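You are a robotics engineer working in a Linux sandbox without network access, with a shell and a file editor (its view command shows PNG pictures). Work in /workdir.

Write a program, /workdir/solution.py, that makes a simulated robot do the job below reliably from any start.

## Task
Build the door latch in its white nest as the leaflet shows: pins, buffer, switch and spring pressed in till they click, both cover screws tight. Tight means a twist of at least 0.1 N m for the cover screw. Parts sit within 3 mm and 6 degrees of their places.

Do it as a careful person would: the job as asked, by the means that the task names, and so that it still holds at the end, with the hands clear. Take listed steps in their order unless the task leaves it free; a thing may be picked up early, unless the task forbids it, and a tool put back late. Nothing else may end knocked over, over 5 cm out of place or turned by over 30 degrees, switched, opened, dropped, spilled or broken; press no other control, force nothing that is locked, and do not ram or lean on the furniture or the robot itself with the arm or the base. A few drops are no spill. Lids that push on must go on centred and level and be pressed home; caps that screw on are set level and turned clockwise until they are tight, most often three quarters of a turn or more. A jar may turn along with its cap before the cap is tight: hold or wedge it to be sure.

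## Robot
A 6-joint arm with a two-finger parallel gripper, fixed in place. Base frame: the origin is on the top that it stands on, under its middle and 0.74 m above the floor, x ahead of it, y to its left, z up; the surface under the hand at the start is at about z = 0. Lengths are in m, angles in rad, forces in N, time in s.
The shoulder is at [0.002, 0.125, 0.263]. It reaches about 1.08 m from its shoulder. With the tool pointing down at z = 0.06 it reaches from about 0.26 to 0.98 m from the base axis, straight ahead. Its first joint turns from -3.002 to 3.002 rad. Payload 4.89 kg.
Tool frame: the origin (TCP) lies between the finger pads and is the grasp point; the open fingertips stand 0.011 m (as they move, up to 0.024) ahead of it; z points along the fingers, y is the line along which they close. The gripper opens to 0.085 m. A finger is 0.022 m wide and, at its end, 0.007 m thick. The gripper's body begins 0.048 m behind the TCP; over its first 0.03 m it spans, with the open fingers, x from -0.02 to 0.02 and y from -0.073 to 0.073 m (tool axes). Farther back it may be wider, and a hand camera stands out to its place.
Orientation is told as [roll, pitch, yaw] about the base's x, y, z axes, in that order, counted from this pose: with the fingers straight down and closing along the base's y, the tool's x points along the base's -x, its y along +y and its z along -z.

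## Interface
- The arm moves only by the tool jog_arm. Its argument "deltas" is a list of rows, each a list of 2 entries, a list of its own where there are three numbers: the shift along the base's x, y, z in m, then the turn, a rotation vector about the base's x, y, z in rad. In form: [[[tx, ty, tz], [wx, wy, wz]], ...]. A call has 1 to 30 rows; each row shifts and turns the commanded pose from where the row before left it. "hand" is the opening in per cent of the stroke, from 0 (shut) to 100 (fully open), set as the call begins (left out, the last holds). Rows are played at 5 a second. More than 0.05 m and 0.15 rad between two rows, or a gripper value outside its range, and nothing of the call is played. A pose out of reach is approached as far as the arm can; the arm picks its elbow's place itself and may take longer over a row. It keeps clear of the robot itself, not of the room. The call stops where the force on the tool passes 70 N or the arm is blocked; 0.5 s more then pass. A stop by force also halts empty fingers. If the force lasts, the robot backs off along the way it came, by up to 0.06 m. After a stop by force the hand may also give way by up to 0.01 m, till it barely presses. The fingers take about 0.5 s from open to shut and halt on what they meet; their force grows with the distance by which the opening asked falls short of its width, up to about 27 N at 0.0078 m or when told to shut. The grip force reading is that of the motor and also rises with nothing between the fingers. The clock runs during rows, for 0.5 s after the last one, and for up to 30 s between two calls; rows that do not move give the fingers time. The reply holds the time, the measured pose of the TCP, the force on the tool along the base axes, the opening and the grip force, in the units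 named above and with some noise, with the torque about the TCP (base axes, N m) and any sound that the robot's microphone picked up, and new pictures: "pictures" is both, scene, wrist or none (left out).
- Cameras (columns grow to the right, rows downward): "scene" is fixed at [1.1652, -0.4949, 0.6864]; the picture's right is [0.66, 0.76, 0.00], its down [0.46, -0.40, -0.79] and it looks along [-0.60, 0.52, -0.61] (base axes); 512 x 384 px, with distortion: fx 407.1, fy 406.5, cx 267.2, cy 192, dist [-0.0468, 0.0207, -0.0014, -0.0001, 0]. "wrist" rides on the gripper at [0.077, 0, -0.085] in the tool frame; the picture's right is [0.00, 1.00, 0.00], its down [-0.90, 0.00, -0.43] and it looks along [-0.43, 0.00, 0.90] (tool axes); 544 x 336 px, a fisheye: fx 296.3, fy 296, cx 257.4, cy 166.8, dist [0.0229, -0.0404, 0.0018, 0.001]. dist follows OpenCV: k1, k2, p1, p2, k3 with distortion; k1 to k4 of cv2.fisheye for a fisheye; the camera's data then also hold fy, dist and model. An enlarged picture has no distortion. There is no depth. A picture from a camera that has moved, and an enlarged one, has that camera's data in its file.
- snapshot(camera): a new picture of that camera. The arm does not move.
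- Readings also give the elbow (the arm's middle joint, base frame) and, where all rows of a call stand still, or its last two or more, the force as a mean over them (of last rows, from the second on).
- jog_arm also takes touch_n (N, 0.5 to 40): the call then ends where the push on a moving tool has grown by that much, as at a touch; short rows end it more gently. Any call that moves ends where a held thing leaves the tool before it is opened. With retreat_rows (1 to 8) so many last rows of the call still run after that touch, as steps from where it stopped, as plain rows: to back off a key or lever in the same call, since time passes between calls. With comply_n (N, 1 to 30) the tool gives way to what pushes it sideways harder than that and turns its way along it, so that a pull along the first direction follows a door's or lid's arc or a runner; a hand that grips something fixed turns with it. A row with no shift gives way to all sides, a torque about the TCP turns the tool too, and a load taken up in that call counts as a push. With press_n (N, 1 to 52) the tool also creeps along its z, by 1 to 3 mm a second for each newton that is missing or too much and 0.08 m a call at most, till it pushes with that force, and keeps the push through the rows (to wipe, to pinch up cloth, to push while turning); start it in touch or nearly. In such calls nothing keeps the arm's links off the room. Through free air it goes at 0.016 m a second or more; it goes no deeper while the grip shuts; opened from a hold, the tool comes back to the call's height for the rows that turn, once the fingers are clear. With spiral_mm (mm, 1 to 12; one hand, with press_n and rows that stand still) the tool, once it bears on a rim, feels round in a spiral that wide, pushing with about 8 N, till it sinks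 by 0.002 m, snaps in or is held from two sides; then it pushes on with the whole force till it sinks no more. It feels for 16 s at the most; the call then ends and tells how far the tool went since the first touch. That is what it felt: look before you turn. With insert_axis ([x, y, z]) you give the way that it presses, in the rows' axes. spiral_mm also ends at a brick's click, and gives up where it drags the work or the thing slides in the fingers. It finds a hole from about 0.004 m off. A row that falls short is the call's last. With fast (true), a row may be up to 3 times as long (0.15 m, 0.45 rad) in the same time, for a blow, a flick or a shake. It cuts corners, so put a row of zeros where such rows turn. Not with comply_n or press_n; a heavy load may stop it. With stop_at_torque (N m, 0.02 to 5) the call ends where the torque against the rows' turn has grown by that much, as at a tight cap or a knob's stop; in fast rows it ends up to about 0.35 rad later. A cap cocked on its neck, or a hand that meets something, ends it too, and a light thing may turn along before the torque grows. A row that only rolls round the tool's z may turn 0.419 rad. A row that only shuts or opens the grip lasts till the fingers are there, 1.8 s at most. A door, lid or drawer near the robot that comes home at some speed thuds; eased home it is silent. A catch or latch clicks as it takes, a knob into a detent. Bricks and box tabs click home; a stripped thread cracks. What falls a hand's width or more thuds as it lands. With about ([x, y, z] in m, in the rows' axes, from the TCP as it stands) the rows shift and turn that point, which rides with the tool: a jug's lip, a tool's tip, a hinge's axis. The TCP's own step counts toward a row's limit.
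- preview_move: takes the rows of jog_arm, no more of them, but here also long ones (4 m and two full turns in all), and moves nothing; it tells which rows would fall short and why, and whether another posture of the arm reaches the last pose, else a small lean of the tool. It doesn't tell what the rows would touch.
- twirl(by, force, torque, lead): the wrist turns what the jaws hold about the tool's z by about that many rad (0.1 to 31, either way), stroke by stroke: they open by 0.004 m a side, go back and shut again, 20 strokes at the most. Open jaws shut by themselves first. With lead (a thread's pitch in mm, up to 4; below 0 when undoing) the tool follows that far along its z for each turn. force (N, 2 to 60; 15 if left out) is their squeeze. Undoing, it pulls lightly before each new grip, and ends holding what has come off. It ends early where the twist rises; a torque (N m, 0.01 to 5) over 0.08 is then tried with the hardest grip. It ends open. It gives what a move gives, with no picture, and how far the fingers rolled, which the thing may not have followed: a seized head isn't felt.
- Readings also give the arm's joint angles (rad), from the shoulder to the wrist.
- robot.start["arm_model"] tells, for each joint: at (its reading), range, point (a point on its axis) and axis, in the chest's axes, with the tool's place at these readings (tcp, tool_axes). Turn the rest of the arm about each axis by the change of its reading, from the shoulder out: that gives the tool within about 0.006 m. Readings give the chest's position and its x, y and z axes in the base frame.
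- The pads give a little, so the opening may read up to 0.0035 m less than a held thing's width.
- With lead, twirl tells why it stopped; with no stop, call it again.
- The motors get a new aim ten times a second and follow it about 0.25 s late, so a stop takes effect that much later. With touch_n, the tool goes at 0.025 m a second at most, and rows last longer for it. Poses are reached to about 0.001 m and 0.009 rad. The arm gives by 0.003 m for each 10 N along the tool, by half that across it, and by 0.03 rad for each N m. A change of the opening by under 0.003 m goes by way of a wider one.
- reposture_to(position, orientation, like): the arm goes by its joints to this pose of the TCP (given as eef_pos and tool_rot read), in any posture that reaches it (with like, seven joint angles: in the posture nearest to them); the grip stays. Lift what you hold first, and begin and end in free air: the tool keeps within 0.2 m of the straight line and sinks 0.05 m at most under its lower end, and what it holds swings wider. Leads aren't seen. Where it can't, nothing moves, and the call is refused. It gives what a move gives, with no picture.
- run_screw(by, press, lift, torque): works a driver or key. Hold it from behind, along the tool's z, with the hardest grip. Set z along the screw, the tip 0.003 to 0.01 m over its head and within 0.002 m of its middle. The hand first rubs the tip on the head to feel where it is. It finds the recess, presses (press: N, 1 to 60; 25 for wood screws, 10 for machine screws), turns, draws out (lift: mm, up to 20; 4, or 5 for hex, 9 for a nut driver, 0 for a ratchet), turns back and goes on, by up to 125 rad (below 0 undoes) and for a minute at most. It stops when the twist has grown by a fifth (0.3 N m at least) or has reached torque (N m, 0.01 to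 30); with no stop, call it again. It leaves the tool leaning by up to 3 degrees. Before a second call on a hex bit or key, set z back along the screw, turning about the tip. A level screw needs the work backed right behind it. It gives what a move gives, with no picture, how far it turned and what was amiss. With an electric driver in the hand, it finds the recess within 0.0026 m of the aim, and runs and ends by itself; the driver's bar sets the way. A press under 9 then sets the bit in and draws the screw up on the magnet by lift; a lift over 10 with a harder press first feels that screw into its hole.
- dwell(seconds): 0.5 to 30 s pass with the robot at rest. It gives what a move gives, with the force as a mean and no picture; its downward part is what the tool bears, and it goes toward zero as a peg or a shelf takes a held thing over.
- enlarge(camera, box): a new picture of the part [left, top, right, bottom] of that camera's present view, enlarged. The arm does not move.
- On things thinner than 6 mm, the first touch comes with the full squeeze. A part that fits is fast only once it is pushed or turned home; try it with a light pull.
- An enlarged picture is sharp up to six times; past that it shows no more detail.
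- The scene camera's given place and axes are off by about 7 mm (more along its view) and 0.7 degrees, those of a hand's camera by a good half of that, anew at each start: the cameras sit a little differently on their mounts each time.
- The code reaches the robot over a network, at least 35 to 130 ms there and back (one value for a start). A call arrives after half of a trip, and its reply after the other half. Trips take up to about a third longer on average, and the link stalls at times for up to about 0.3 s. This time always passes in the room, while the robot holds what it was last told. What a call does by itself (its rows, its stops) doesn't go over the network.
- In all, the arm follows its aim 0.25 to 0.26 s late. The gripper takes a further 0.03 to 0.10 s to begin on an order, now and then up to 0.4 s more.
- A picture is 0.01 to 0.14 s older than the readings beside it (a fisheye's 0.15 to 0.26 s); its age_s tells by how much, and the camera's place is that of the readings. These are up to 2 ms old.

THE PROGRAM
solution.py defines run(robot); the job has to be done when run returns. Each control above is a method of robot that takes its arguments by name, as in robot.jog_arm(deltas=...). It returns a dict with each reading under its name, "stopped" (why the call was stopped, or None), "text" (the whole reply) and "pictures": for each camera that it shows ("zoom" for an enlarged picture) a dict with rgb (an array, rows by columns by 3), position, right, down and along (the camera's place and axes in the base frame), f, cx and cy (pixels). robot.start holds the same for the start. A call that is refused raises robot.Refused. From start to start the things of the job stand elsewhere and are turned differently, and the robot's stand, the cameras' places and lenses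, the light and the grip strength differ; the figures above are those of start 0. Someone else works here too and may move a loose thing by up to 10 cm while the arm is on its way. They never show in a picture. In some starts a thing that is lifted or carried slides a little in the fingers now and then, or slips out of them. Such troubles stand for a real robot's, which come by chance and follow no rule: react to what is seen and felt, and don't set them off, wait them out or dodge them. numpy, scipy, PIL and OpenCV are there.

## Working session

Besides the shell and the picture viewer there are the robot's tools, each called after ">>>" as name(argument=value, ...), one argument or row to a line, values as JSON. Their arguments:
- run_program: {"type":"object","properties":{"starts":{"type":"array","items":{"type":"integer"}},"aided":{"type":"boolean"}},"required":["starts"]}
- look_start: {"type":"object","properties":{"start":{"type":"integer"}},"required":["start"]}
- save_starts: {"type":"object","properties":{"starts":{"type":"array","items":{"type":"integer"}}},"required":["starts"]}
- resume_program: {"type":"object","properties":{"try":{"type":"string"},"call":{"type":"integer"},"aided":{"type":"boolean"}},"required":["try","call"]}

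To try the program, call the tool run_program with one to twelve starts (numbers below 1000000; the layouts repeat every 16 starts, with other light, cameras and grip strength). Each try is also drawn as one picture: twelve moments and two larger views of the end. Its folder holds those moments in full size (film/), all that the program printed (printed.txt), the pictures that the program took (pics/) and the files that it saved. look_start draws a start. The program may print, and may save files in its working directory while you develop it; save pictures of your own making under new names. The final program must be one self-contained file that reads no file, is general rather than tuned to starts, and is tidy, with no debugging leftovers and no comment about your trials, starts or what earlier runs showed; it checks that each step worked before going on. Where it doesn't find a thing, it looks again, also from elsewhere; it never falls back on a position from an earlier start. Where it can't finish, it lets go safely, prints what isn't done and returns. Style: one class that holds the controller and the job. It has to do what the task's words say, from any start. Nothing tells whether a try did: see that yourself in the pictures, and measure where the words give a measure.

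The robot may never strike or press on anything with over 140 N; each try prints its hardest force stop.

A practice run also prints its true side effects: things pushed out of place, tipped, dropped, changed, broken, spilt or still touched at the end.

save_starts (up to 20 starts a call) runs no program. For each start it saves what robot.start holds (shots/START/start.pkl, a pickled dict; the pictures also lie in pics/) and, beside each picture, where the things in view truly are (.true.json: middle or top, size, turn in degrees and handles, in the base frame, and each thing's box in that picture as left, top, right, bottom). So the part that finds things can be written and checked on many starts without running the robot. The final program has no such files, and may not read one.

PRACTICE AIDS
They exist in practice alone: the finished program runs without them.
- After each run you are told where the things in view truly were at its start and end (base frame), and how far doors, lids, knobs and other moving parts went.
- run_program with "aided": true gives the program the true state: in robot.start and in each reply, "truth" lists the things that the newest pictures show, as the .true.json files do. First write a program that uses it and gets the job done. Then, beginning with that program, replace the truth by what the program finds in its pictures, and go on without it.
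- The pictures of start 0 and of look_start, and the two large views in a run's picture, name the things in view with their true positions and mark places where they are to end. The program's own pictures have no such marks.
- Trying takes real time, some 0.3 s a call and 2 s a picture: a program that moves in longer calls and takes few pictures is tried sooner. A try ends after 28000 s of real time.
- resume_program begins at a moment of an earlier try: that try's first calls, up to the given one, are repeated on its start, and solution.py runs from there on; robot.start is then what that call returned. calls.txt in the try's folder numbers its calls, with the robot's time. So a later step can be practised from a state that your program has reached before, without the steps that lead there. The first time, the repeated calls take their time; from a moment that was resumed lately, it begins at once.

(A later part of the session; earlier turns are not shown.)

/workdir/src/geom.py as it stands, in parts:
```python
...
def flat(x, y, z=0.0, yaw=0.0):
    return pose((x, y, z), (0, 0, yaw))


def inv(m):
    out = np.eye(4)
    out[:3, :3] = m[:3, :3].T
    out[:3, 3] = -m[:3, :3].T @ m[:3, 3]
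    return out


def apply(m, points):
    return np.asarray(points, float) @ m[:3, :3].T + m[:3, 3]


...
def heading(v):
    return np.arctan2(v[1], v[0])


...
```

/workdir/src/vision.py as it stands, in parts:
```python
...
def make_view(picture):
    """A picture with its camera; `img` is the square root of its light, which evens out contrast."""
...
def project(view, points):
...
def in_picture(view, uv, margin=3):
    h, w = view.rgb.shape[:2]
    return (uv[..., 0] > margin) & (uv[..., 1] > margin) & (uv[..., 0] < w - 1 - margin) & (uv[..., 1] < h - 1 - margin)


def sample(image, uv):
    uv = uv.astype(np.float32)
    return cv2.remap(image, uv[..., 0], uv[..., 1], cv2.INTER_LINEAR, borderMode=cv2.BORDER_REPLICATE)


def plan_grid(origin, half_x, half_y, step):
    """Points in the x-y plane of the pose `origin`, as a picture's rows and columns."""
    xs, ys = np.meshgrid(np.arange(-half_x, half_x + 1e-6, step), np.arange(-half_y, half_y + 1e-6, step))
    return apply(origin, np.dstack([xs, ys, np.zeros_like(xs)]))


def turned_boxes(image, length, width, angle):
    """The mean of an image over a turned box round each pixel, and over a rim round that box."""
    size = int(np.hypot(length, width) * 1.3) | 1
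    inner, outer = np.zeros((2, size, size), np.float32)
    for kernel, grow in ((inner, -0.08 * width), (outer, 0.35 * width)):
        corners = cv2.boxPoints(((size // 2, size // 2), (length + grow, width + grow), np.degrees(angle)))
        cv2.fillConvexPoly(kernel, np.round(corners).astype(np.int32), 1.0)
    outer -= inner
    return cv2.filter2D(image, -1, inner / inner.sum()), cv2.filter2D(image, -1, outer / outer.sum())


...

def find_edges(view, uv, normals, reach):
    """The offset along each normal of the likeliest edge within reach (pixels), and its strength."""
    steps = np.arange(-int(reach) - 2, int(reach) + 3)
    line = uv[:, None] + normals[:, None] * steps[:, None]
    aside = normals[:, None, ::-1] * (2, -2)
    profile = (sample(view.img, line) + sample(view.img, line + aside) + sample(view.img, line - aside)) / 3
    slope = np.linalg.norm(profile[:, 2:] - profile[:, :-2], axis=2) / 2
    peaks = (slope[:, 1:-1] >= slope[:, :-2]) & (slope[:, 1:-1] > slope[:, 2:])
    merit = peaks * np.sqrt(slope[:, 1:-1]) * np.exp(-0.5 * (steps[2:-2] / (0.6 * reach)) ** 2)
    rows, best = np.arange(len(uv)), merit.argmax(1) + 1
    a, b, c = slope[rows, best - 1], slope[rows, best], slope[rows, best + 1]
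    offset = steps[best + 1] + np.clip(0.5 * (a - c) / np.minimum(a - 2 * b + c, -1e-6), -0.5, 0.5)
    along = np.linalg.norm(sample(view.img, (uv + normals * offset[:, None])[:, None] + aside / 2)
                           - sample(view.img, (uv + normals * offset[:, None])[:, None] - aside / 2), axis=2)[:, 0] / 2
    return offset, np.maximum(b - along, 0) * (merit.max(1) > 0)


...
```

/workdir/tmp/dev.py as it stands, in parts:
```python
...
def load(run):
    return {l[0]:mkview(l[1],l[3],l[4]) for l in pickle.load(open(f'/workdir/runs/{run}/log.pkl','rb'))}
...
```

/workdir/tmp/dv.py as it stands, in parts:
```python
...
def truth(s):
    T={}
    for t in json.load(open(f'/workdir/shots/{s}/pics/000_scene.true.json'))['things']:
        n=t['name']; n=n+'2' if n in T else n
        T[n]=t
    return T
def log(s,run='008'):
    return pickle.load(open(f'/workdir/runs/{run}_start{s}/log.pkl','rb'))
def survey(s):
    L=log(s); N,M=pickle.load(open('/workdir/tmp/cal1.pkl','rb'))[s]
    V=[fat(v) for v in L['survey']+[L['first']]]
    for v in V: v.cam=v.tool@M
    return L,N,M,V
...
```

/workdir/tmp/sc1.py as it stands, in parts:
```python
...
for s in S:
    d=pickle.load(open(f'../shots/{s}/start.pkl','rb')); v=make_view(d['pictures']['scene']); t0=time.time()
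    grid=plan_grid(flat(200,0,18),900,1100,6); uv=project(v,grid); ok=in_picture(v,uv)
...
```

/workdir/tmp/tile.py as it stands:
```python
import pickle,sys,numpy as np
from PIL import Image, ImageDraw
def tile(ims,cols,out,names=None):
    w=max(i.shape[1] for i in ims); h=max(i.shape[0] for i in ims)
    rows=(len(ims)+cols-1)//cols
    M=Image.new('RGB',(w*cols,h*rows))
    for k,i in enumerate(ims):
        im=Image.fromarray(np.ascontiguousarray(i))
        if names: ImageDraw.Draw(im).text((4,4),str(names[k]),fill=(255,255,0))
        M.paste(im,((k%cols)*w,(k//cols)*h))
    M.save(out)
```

View /workdir/tmp/a.png

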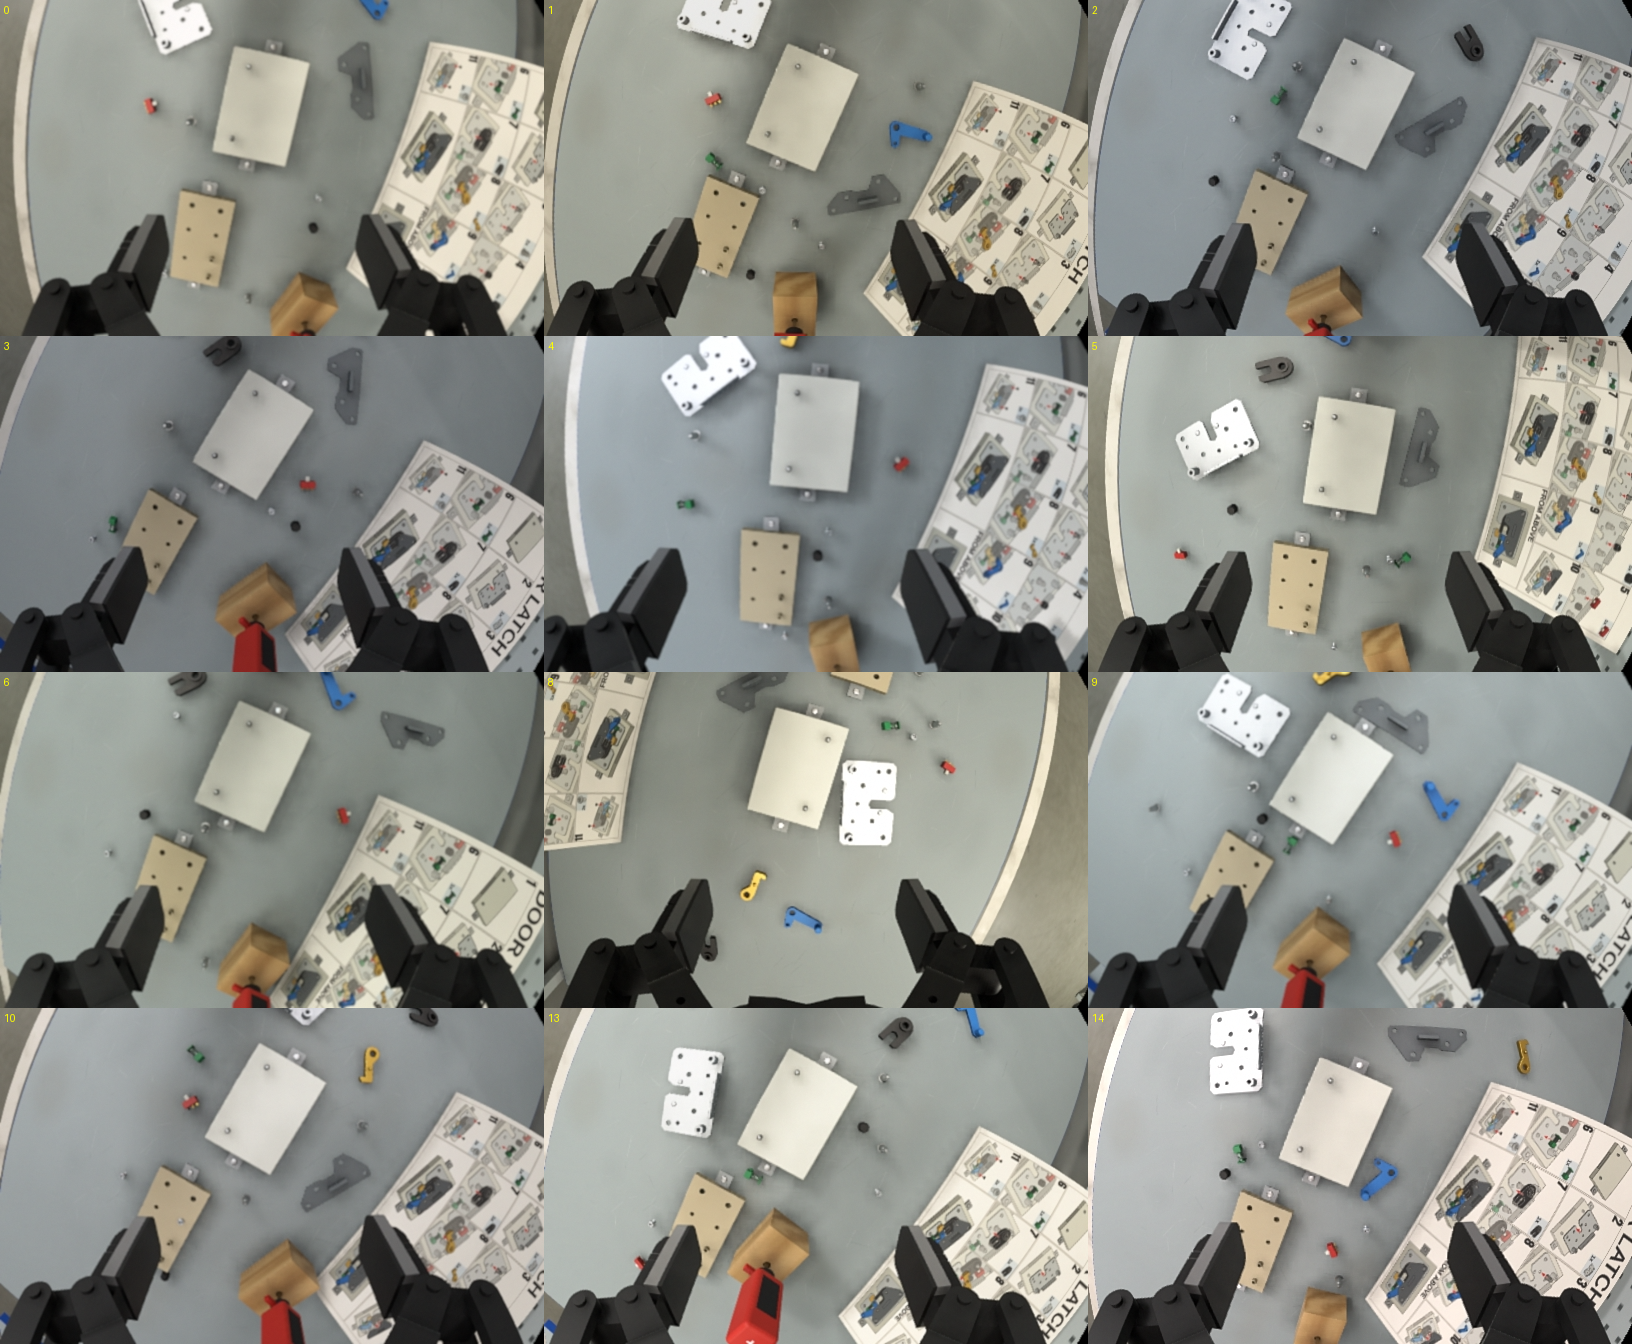

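View /workdir/tmp/b.png

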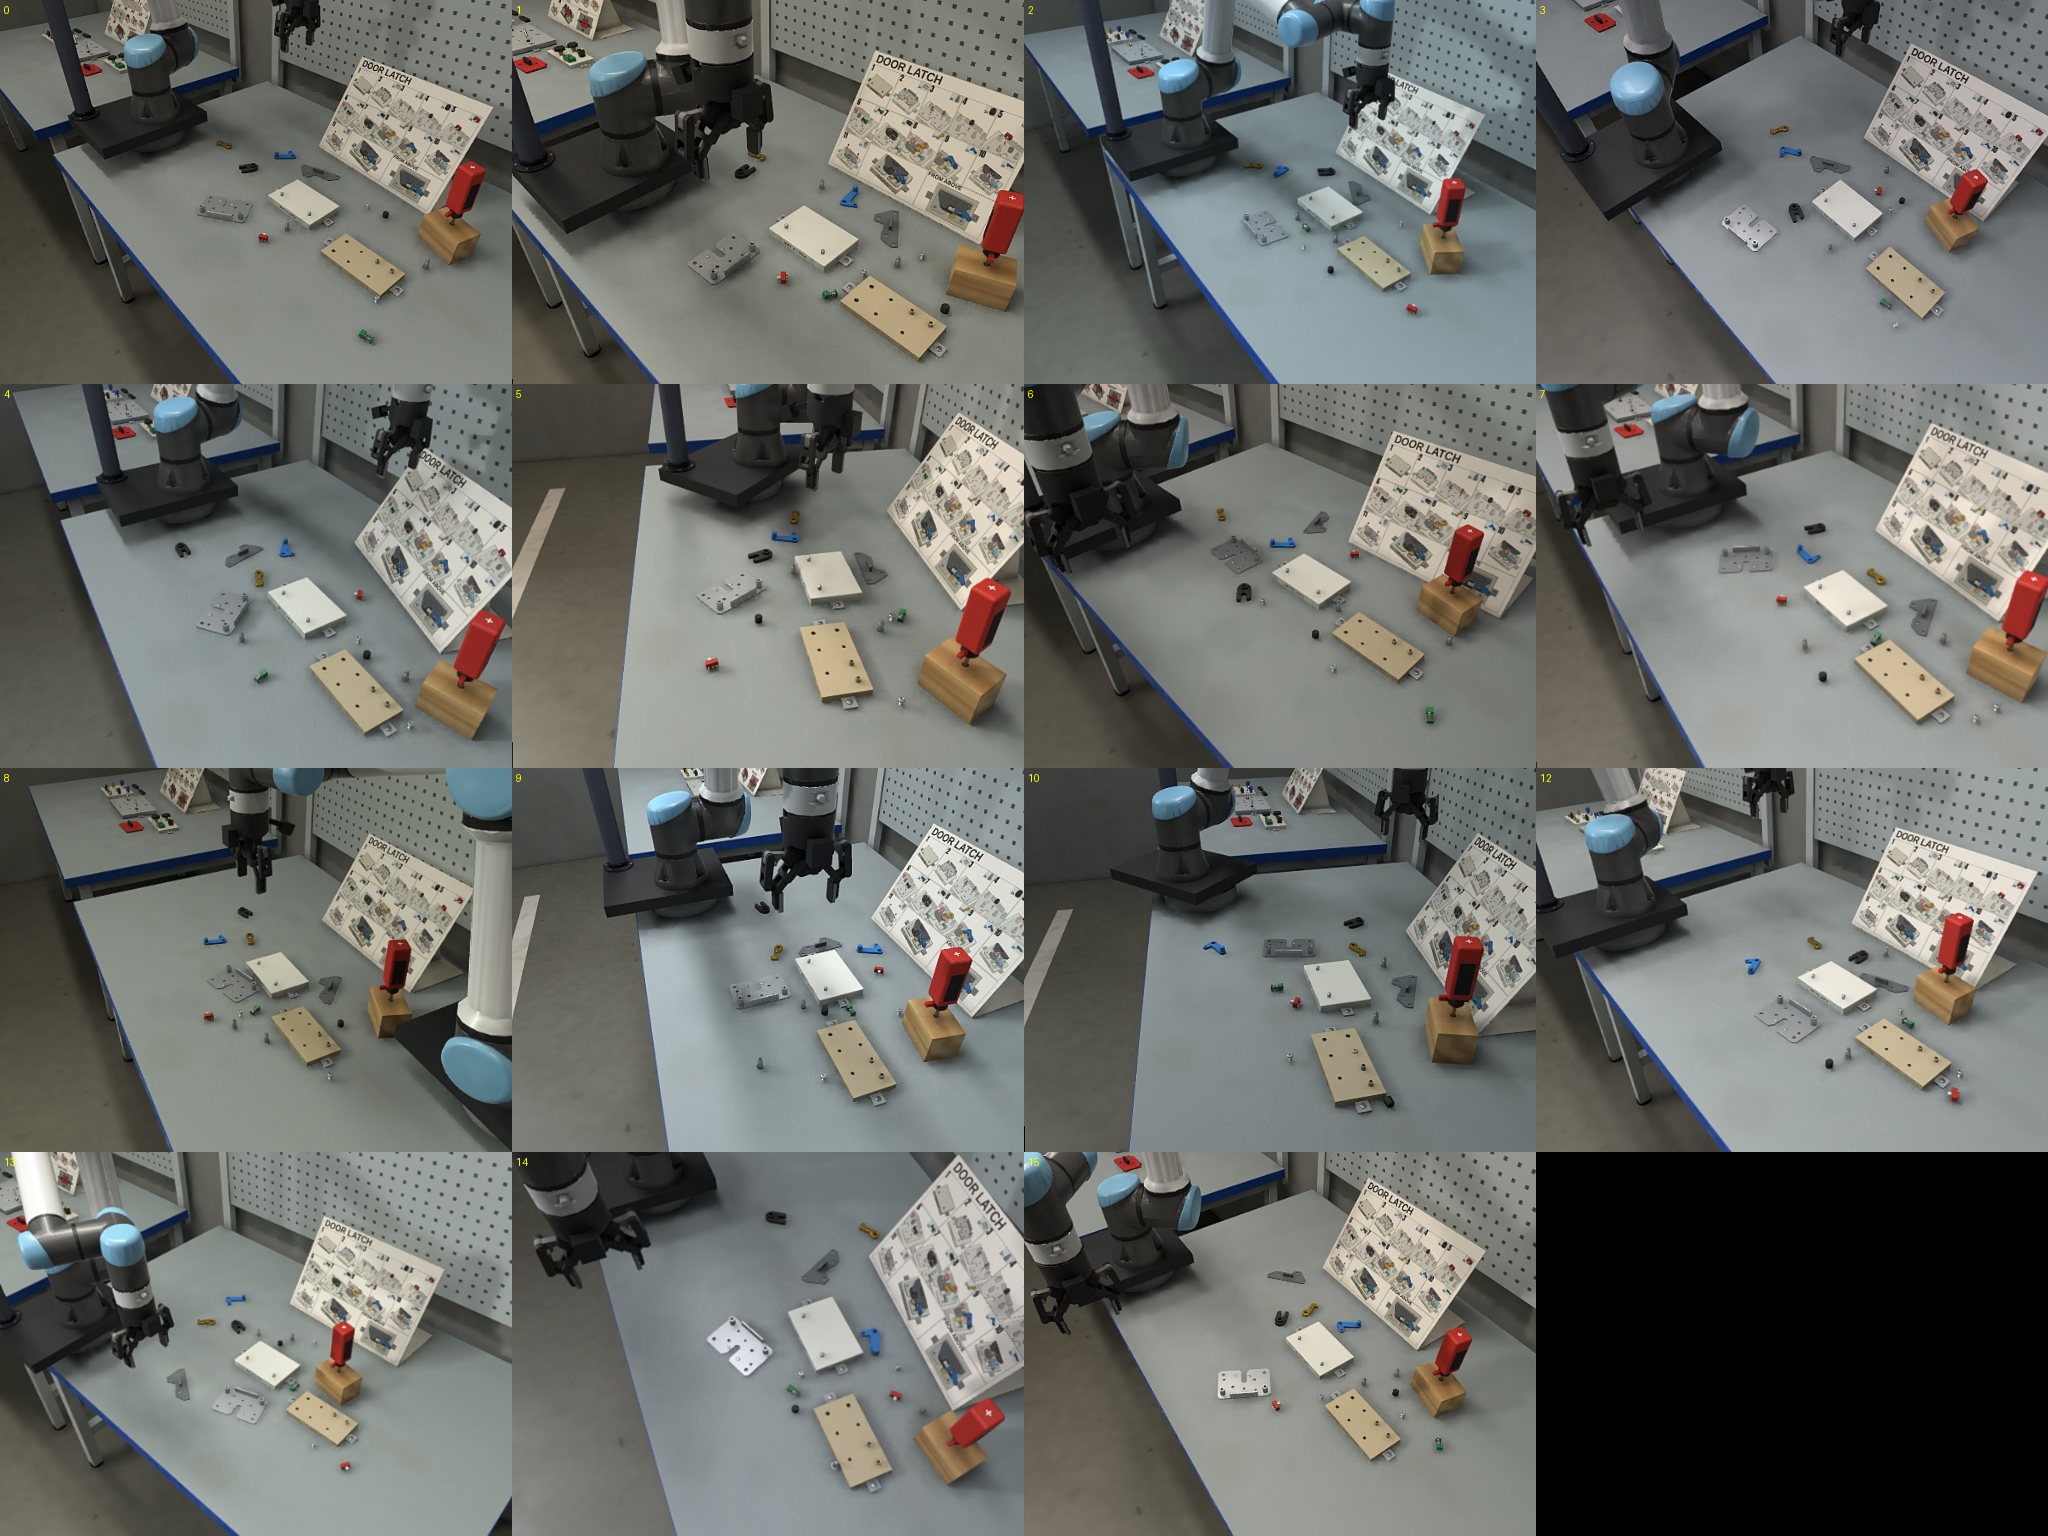

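```bash
cd /workdir && cat > tmp/col.py <<'EOF'
import sys; sys.path.insert(0,'tmp')
from dv import *
import collections
D=collections.defaultdict(list)
for s in (0,1,2,3,4,5,6,8,9,10,13,14):
    L,N,M,V=survey(s); T=truth(s)
    grey=np.median(np.concatenate([v.rgb.reshape(-1,3)[::50] for v in V]),0)
    pts={k:(np.array(t['centre'])*1000,2) for k,t in T.items() if 'centre' in t}
    pts['nest']=(apply(N,(0,20,18)),10); pts['tray']=(apply(N,(234,-50,12)),10)
    for k,(p,r) in pts.items():
        for v in V:
            uv=project(v,p+np.array([[x,y,0] for x in (-r,0,r) for y in (-r,0,r)]))
            if in_picture(v,uv,10).all():
                c=np.log((np.median(sample(v.rgb,uv[None])[0],0)+4)/(grey+4)); D[k].append((c.mean(),c[0]-c[1],c[1]-c[2]))
    print(s,grey)
for k,a in D.items():
    a=np.array(a); print(k.ljust(30),len(a),np.percentile(a,[10,50,90],axis=0).T.round(2).tolist())
EOF
python3 tmp/col.py
```

```text
0 [112. 114. 107.]
1 [124. 125. 114.]
2 [100. 105. 106.]
3 [ 99. 103. 104.]
4 [103. 109. 111.]
5 [108. 111. 105.]
6 [108. 113. 107.]
8 [123. 125. 115.]
9 [123. 130. 128.]
10 [110. 113. 112.]
13 [130. 134. 127.]
14 [124. 125. 122.]
latch frame                    23 [[-0.03, 0.39, 0.52], [-0.01, 0.03, 0.04], [-0.03, -0.02, -0.0]]
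latch claw                     23 [[-0.95, -0.62, -0.44], [0.06, 0.06, 0.08], [-0.01, 0.0, 0.02]]
latch pawl                     19 [[-0.67, 0.13, 0.44], [0.13, 0.25, 0.28], [0.59, 0.77, 0.85]]
release lever                  26 [[-0.38, -0.22, -0.08], [-0.58, -0.5, -0.39], [-0.49, -0.46, -0.42]]
latch cover                    24 [[-0.76, -0.6, -0.29], [-0.01, 0.01, 0.02], [-0.04, -0.03, -0.02]]
pivot pin                      23 [[-0.33, -0.28, -0.08], [-0.01, 0.01, 0.02], [-0.02, -0.0, 0.02]]
pivot pin2                     28 [[-0.44, -0.32, -0.22], [-0.02, 0.0, 0.04], [-0.02, -0.0, 0.02]]
rubber buffer                  24 [[-1.11, -0.9, -0.79], [0.05, 0.06, 0.07], [-0.01, 0.01, 0.01]]
micro switch                   27 [[-0.59, -0.32, -0.16], [0.65, 0.82, 1.08], [0.02, 0.03, 0.06]]
pawl spring                    26 [[-0.63, -0.48, -0.35], [-0.48, -0.16, -0.04], [0.06, 0.09, 0.27]]
cover screw                    22 [[-0.1, 0.18, 0.36], [0.01, 0.02, 0.03], [-0.03, -0.02, -0.01]]
nest                           37 [[0.29, 0.41, 0.51], [0.03, 0.04, 0.05], [0.03, 0.03, 0.04]]
tray                           26 [[0.11, 0.15, 0.24], [0.11, 0.12, 0.13], [0.17, 0.19, 0.2]]
cover screw2                   17 [[-0.25, 0.09, 0.32], [0.02, 0.03, 0.04], [-0.03, -0.02, -0.0]]
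electric cross screwdriver     5 [[-1.05, -0.61, -0.46], [1.04, 1.07, 1.11], [0.04, 0.09, 0.11]]
way bar (green end pushed in: it drives in; red: o 5 [[-1.61, -1.44, -0.51], [0.03, 0.05, 1.1], [-0.03, -0.01, 0.07]]
electric cross screwdriver shaft 5 [[-1.05, -0.79, -0.57], [0.49, 0.84, 1.2], [0.04, 0.1, 0.26]]
tool block                     2 [[-0.58, -0.51, -0.45], [0.28, 0.28, 0.29], [0.32, 0.34, 0.36]]
```

```bash
cd /workdir && python3 - <<'EOF'
s=open('src/vision.py').read()
a=s.index('def turned_boxes'); b=s.index('def find_edges')
s=s[:a]+'''def table_colour(views):
    return np.median(np.vstack([view.rgb[::4, ::4].reshape(-1, 3) for view in views]), 0)


def tones(view, grey):
    """Each pixel against the table, in logarithms: brightness, red over green and green over blue."""
    ratio = np.log((cv2.GaussianBlur(view.rgb.astype(np.float32), (0, 0), 0.8) + 4) / (grey + 4)).astype(np.float32)
    return np.dstack([ratio.mean(2), ratio[..., 0] - ratio[..., 1], ratio[..., 1] - ratio[..., 2]])


def likeness(tone, hue):
    """How near each pixel is to a hue, from 0 to 1; without a hue, how white it is."""
    if hue is None:
        return np.clip(2 * (tone[..., 0] - np.abs(tone[..., 1:]).sum(2) + 0.15), 0, 1)
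    return np.clip(1.5 - 2.2 * np.linalg.norm(tone[..., 1:] - hue, axis=2) / np.linalg.norm(hue), 0, 1)


def locate(maps, inner, outer, centre, span, step, yaws):
    """The pose on the table at which (view, measure) maps are high at the inner points and low at the outer."""
    marks = np.vstack([inner, outer])
    weights = np.r_[np.full(len(inner), 1 / len(inner)), np.full(len(outer), -1 / len(outer))]
    reach, pad = int(span / step), int(np.linalg.norm(marks[:, :2], axis=1).max() / step) + 1
    layers = {}
    for z in set(marks[:, 2]):
        grid = plan_grid(flat(centre[0], centre[1], z), (reach + pad) * step, (reach + pad) * step, step)
        total, count = 0, 0
        for view, measure in maps:
            uv = project(view, grid)
            seen = in_picture(view, uv)
            total, count = total + sample(measure.astype(np.float32), uv) * seen, count + seen
        layers[z] = total / np.maximum(count, 1)
    best, size = (-np.inf, None), 2 * reach + 1
    for yaw in yaws:
        cells = np.round(apply(flat(0, 0, 0, yaw), marks)[:, :2] / step).astype(int) + pad
        score = sum(w * layers[z][i:i + size, j:j + size] for (j, i), z, w in zip(cells, marks[:, 2], weights))
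        i, j = np.unravel_index(score.argmax(), score.shape)
        if score[i, j] > best[0]:
            best = (score[i, j], flat(centre[0] + (j - reach) * step, centre[1] + (i - reach) * step, 0, yaw))
    return best


def patch(half_x, half_y, z):
    """Points all over a level rectangle."""
    return np.array([(x, y, z) for x in np.linspace(-half_x, half_x, 7) for y in np.linspace(-half_y, half_y, 5)])


def rim(half_x, half_y, z):
    """Points round a level rectangle."""
    points = patch(half_x, half_y, z)
    return points[(np.abs(points[:, :2]) > (0.99 * half_x, 0.99 * half_y)).any(1)]


'''+s[b:]
open('src/vision.py','w').write(s)
EOF
cat > tmp/fx.py <<'EOF'
import sys,time; sys.path.insert(0,'tmp')
from dv import *
def sheet(half,low,levels):
    return np.array([(x,-96.5+z*135/265,z) for z in levels for x in (-half,half)]+[(x,-96.5+low*135/265,max(low,0)) for x in np.linspace(-half,half,14)])
for s in [s for s in range(16) if s!=11]:
    st=pickle.load(open(f'shots/{s}/start.pkl','rb')); sv=make_view(st['pictures']['scene']); t=time.time()
    st_=tones(sv,table_colour([sv]))
    sc,N0=locate([(sv,likeness(st_,None))],patch(70,47,18),rim(98,75,18),(200,0),1000,8,np.radians(np.arange(0,180,7.5)))
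    print(s,'nest',round(sc,2),N0[:2,3],round(np.degrees(heading(N0[:3,0]))),round(time.time()-t,1))
    if s in (7,12,15): continue
    L,N,M,V=survey(s); T=truth(s); g=table_colour(V); TT=[(v,tones(v,g)) for v in V]; yaw=heading(N[:3,0])
    def show(n,r,k):
        print('   ',n,round(r[0],2),r[1][:2,3].round(0),round(np.degrees(heading(r[1][:3,0]))),(np.array(T[k]['centre'][:2])*1000,T[k]['yaw']) if k in T else '',round(time.time()-t,1))
    r=locate([(v,likeness(a,None)) for v,a in TT+[(sv,st_)]],sheet(203,8,(40,80,120,160,200,240)),sheet(222,-24,(40,80,120,160,200,240)),N[:3,3],600,5,yaw+np.radians(np.arange(-40,41,2))); show('leaflet',r,'leaflet')
    r=locate([(v,likeness(a,(0.12,0.19))) for v,a in TT],patch(78,38,12),rim(92,52,12),N[:3,3],500,4,np.radians(np.arange(0,180,5))); show('tray',r,''); print('       ',apply(inv(N),r[1][:3,3]))
    r=locate([(v,likeness(a,(1.07,0.09))) for v,a in TT+[(sv,st_)]],np.vstack([patch(15,15,z) for z in (130,170,210)]),rim(34,34,170),N[:3,3],600,5,[0]); show('driver',r,'electric cross screwdriver')
    r=locate([(v,likeness(a,(0.28,0.34))) for v,a in TT],rim(46,29,69),rim(62,44,70),r[1][:3,3],25,2.5,np.radians(np.arange(0,180,4))); show('block',r,'electric cross screwdriver')
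EOF
python3 tmp/fx.py
```

```text
0 nest 0.74 [600. 112.] 0 0.1
    leaflet 0.75 [640. 450.] -6 (array([640., 445.]), -5.0) 0.8
    tray 1.0 [836.  72.] 0  1.0
        [235.96 -48.19  -0.  ]
    driver 0.72 [915. 275.] 0  1.2
    block 0.7 [928. 265.] 164  1.3
1 nest 0.72 [448. 168.] 0 0.1
    leaflet 0.48 [495. 510.] -1  0.8
    tray 1.0 [682. 122.] 0  0.9
        [231.57 -50.04  -0.03]
    driver 0.71 [760. 295.] 0  1.1
    block 0.72 [760. 288.] 20  1.2
2 nest 0.73 [504. 216.] 172 0.1
    leaflet 0.51 [560. -95.] 0 (array([466., 529.]), 0.0) 0.7
    tray 0.99 [736. 168.] 0  0.9
        [235.93 -52.31  -0.02]
    driver 0.63 [805. 310.] 0 (array([813., 316.]), -32.0) 1.1
    block 0.7 [807. 315.] 148 (array([813., 316.]), -32.0) 1.2
3 nest 0.71 [504. 272.] 0 0.1
    leaflet 0.53 [570. 610.] -2 (array([560., 601.]), 0.0) 0.7
    tray 1.0 [736. 222.] 0  0.9
        [236.04 -47.8   -0.02]
    driver 0.51 [730. 410.] 0  1.1
    block 0.84 [715. 415.] 160  1.1
4 nest 0.67 [608.  48.] 0 0.1
    leaflet 0.46 [680. 365.] -16 (array([673., 376.]), -14.0) 0.7
    tray 1.0 [832.  18.] 0  0.9
        [231.68 -53.42  -0.01]
    driver 0.72 [955. 135.] 0 (array([957., 144.]), 19.0) 1.1
    block 0.77 [957. 145.] 16 (array([957., 144.]), 19.0) 1.1
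5 nest 0.88 [ 424. -256.] 135 0.1
    leaflet 0.5 [628.  21.] -45 (array([636.,  11.]), -45.0) 0.7
    tray 1.0 [ 570. -469.] 135  0.8
        [234.98 -47.01  -0.  ]
    driver 0.61 [ 763. -414.] 0 (array([ 772., -418.]), -18.0) 1.0
    block 0.66 [ 766. -419.] 160 (array([ 772., -418.]), -18.0) 1.1
6 nest 0.72 [560. 232.] 0 0.1
    leaflet 0.41 [580. 815.] 8  0.7
    tray 1.0 [782. 168.] 0  0.9
        [232.13 -51.4   -0.04]
    driver 0.59 [835. 355.] 0  1.1
    block 0.65 [832. 348.] 176  1.1
7 nest 0.67 [600. 128.] 0 0.1
8 nest 0.74 [ 240. -608.] 90 0.1
    leaflet 0.54 [-141. -615.] 91  0.8
    tray 0.99 [ 277. -368.] 90  0.9
        [232.43 -45.9   -0.02]
    driver 0.4 [  84. -325.] 0 (array([  80., -318.]), 68.0) 1.1
    block 0.7 [  79. -322.] 68 (array([  80., -318.]), 68.0) 1.2
9 nest 0.79 [488. 280.] 0 0.1
    leaflet 0.49 [260. 860.] -3  0.8
    tray 0.99 [732. 218.] 0  0.9
        [231.45 -54.4   -0.02]
    driver 0.57 [730. 390.] 0 (array([740., 388.]), -8.0) 1.1
    block 0.79 [732. 388.] 168 (array([740., 388.]), -8.0) 1.2
10 nest 0.72 [208. 576.] 38 0.1
    leaflet 0.47 [-387.  790.] 37 (array([-29., 825.]), 41.0) 0.8
    tray 1.0 [398. 708.] 45  1.0
        [232.03 -50.46  -0.03]
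    driver 0.53 [238. 835.] 0  1.2
    block 0.74 [245. 837.] 28  1.2
12 nest 0.75 [584. 272.] 0 0.1
13 nest 0.72 [544. 272.] 0 0.1
    leaflet 0.53 [620. 630.] -2  0.8
    tray 0.99 [782. 222.] 0  1.0
        [231.58 -49.98  -0.01]
    driver 0.52 [760. 305.] 0  1.1
    block 0.54 [767. 330.] 172  1.2
14 nest 0.81 [576. 232.] 0 0.1
    leaflet 0.55 [640. 505.] -3  0.7
    tray 1.0 [832. 172.] 0  0.9
        [231.56 -50.08  -0.03]
    driver 0.58 [915. 320.] 0  1.0
    block 0.7 [912. 328.] 12  1.1
15 nest 0.69 [584. 272.] 0 0.1
```

```bash
cd /workdir && python3 - <<'EOF'
import sys; sys.path.insert(0,'tmp')
from dv import *
ims=[]
for s in (2,6,9,10):
    st=pickle.load(open(f'shots/{s}/start.pkl','rb')); sv=make_view(st['pictures']['scene'])
    t=tones(sv,table_colour([sv])); ims.append(np.repeat((likeness(t,None)*255).astype(np.uint8)[...,None],3,2))
    ims.append(np.repeat(np.clip((t[...,1]+t[...,2])*1000+60,0,255).astype(np.uint8)[...,None],3,2))
    L,N,M,V=survey(s); t=tones(V[2],table_colour(V))
    ims.append(np.repeat((likeness(t,None)*255).astype(np.uint8)[...,None],3,2)[:384]); ims.append(np.repeat(np.clip((t[...,1]+t[...,2])*1000+60,0,255).astype(np.uint8)[...,None],3,2)[-384:])
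tile(ims,4,'tmp/a.png')
EOF
```

```text
(no output)
```

View /workdir/tmp/a.png

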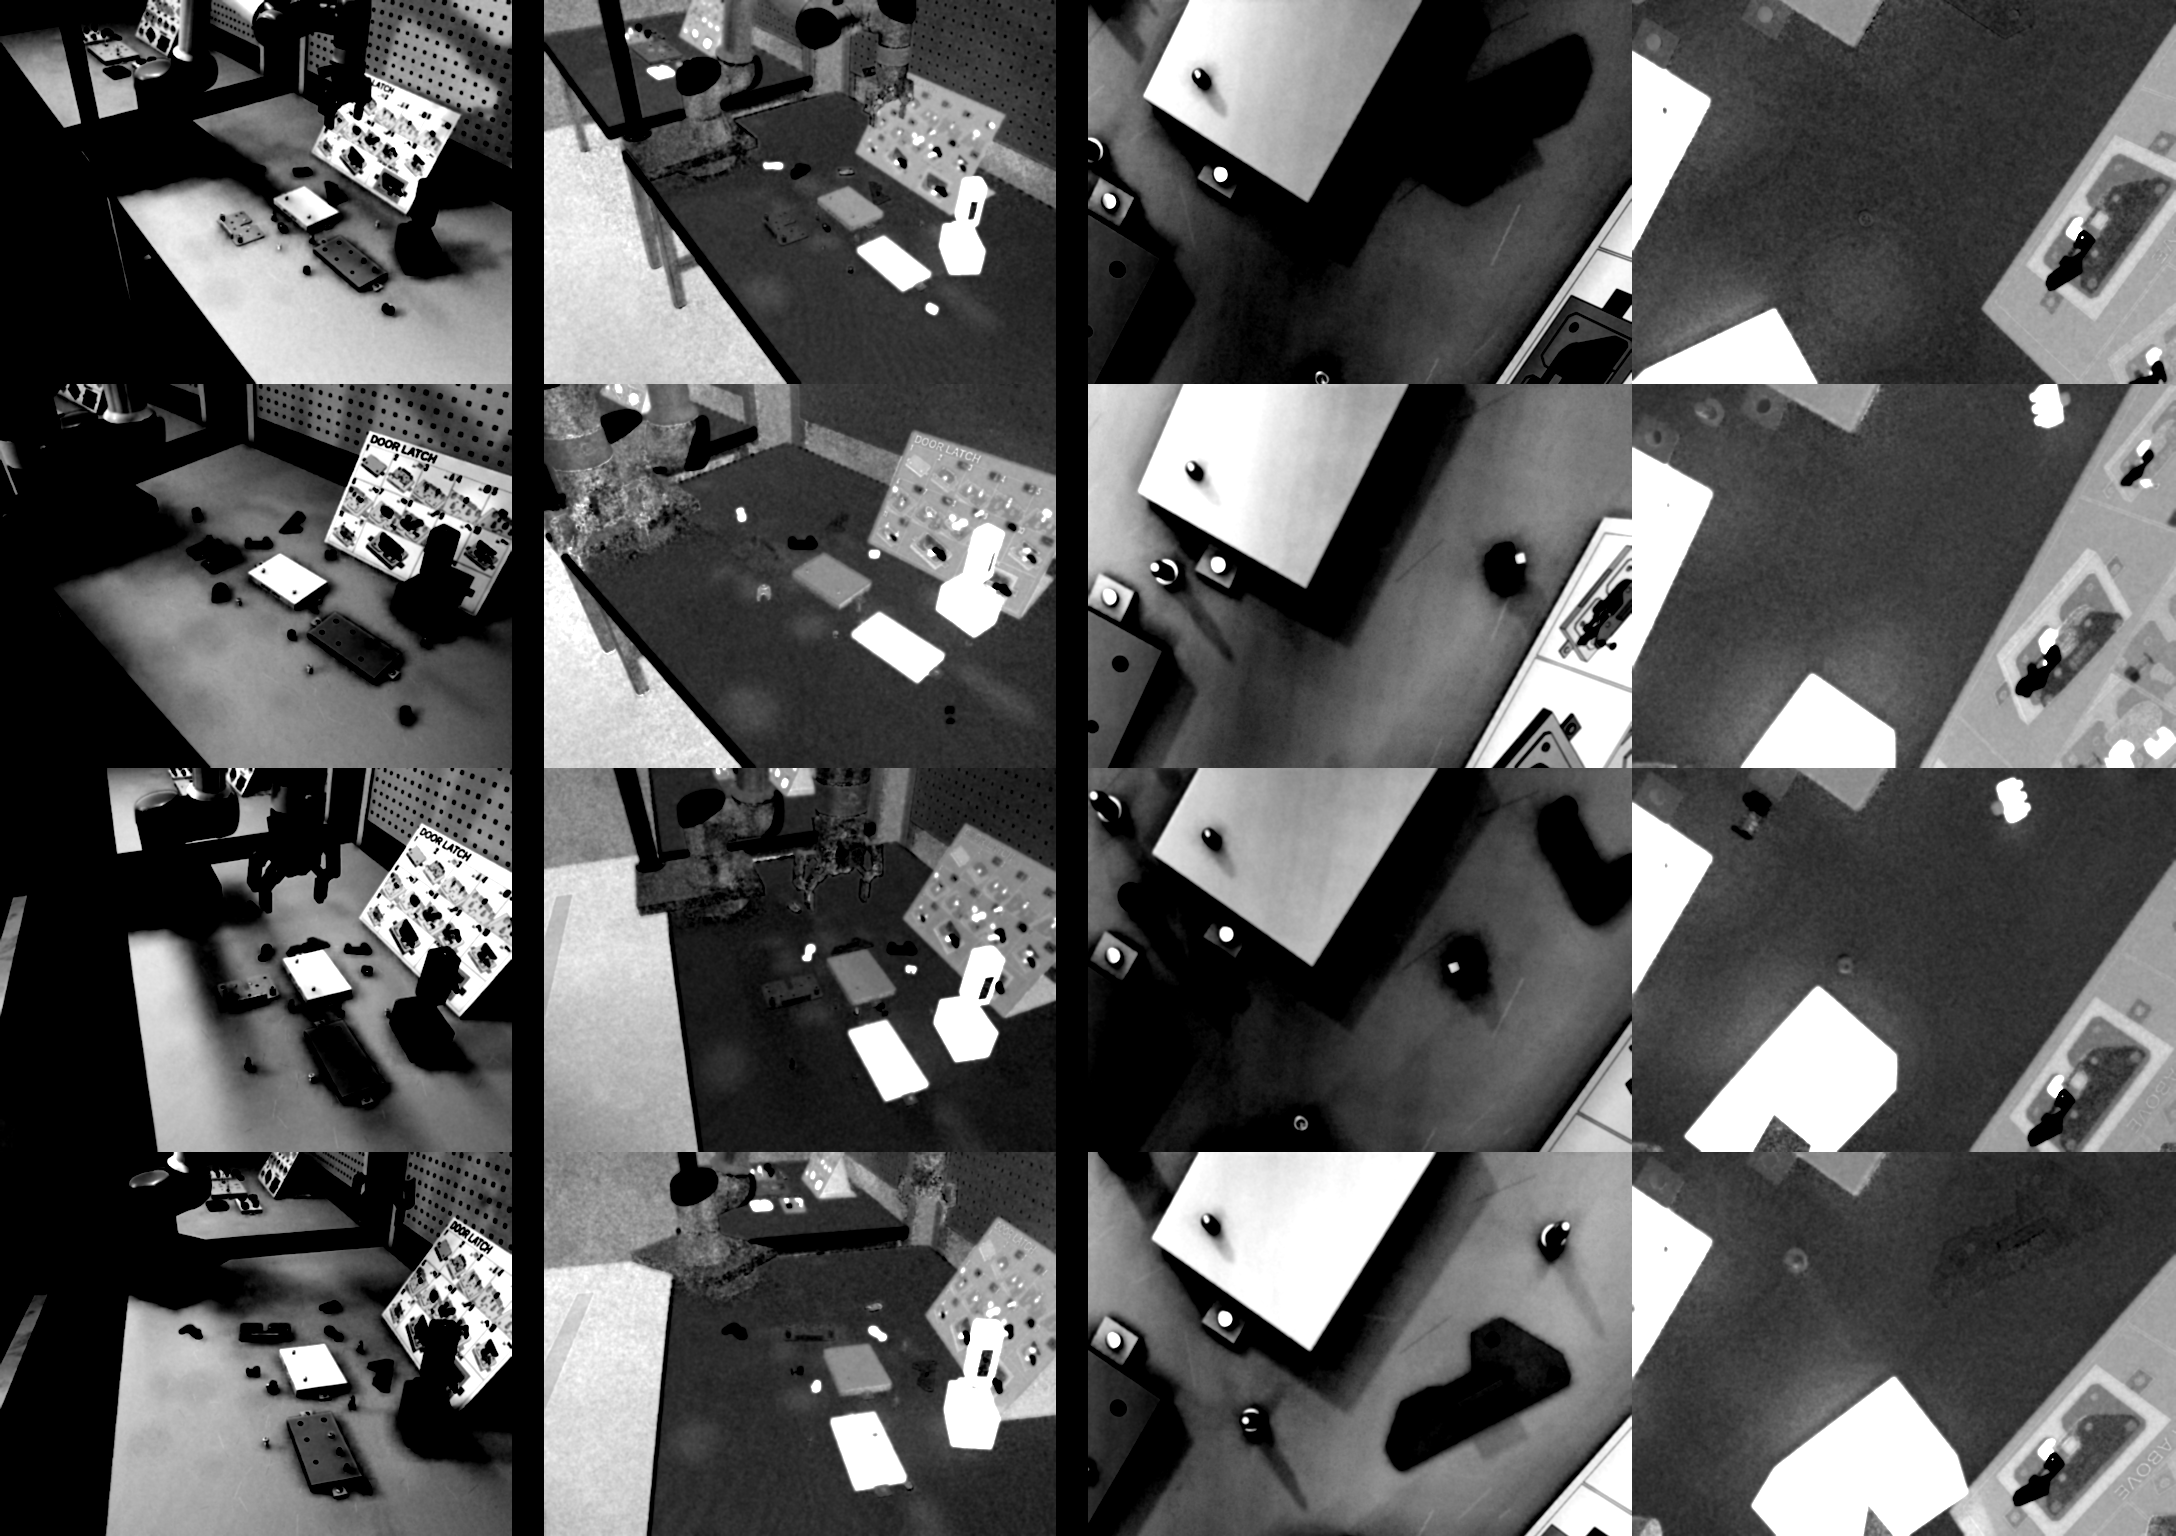

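```bash
cd /workdir && python3 - <<'EOF'
s=open('src/vision.py').read()
s=s.replace('''    """How near each pixel is to a hue, from 0 to 1; without a hue, how white it is."""
    if hue is None:
        return np.clip(2 * (tone[..., 0] - np.abs(tone[..., 1:]).sum(2) + 0.15), 0, 1)
''','''    """How near each pixel is to a hue, from 0 to 1; without a hue, to the warm white of nest and paper."""
    if hue is None:
        return np.interp(tone[..., 1] + tone[..., 2], (0, 0.06, 0.17, 0.25), (0, 1, 1, 0)) * np.interp(
            tone[..., 0], (-0.3, 0.25), (0, 1))
''')
open('src/vision.py','w').write(s)
EOF
python3 tmp/fx.py | grep -E "nest|leaflet"
```

```text
0 nest 0.93 [600. 120.] 0 0.1
    leaflet 0.93 [645. 445.] -4 (array([640., 445.]), -5.0) 0.8
1 nest 0.96 [448. 168.] 0 0.1
    leaflet 0.83 [495. 505.] -1  0.8
2 nest 0.98 [504. 208.] 0 0.1
    leaflet 0.79 [465. 530.] 0 (array([466., 529.]), 0.0) 0.8
3 nest 0.98 [504. 272.] 0 0.1
    leaflet 0.81 [570. 605.] -2 (array([560., 601.]), 0.0) 0.8
4 nest 0.63 [608.  56.] 0 0.1
    leaflet 0.61 [675. 375.] -16 (array([673., 376.]), -14.0) 0.7
5 nest 0.61 [ 424. -256.] 135 0.1
    leaflet 0.67 [628.  21.] -45 (array([636.,  11.]), -45.0) 0.8
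6 nest 0.97 [552. 232.] 172 0.1
    leaflet 0.63 [725. 520.] 0  0.8
7 nest 0.96 [608. 120.] 7 0.1
8 nest 0.9 [ 240. -616.] 90 0.1
    leaflet 0.72 [-136. -610.] 91  0.8
9 nest 0.91 [488. 280.] 0 0.1
    leaflet 0.69 [500. 610.] 1  0.8
10 nest 0.99 [208. 576.] 45 0.1
    leaflet 0.68 [-32. 825.] 41 (array([-29., 825.]), 41.0) 0.8
12 nest 0.98 [584. 272.] 0 0.1
13 nest 0.93 [552. 272.] 0 0.1
    leaflet 0.85 [620. 625.] -4  0.8
14 nest 0.99 [584. 232.] 0 0.1
    leaflet 0.74 [645. 500.] -3  0.8
15 nest 0.98 [584. 272.] 0 0.1
```

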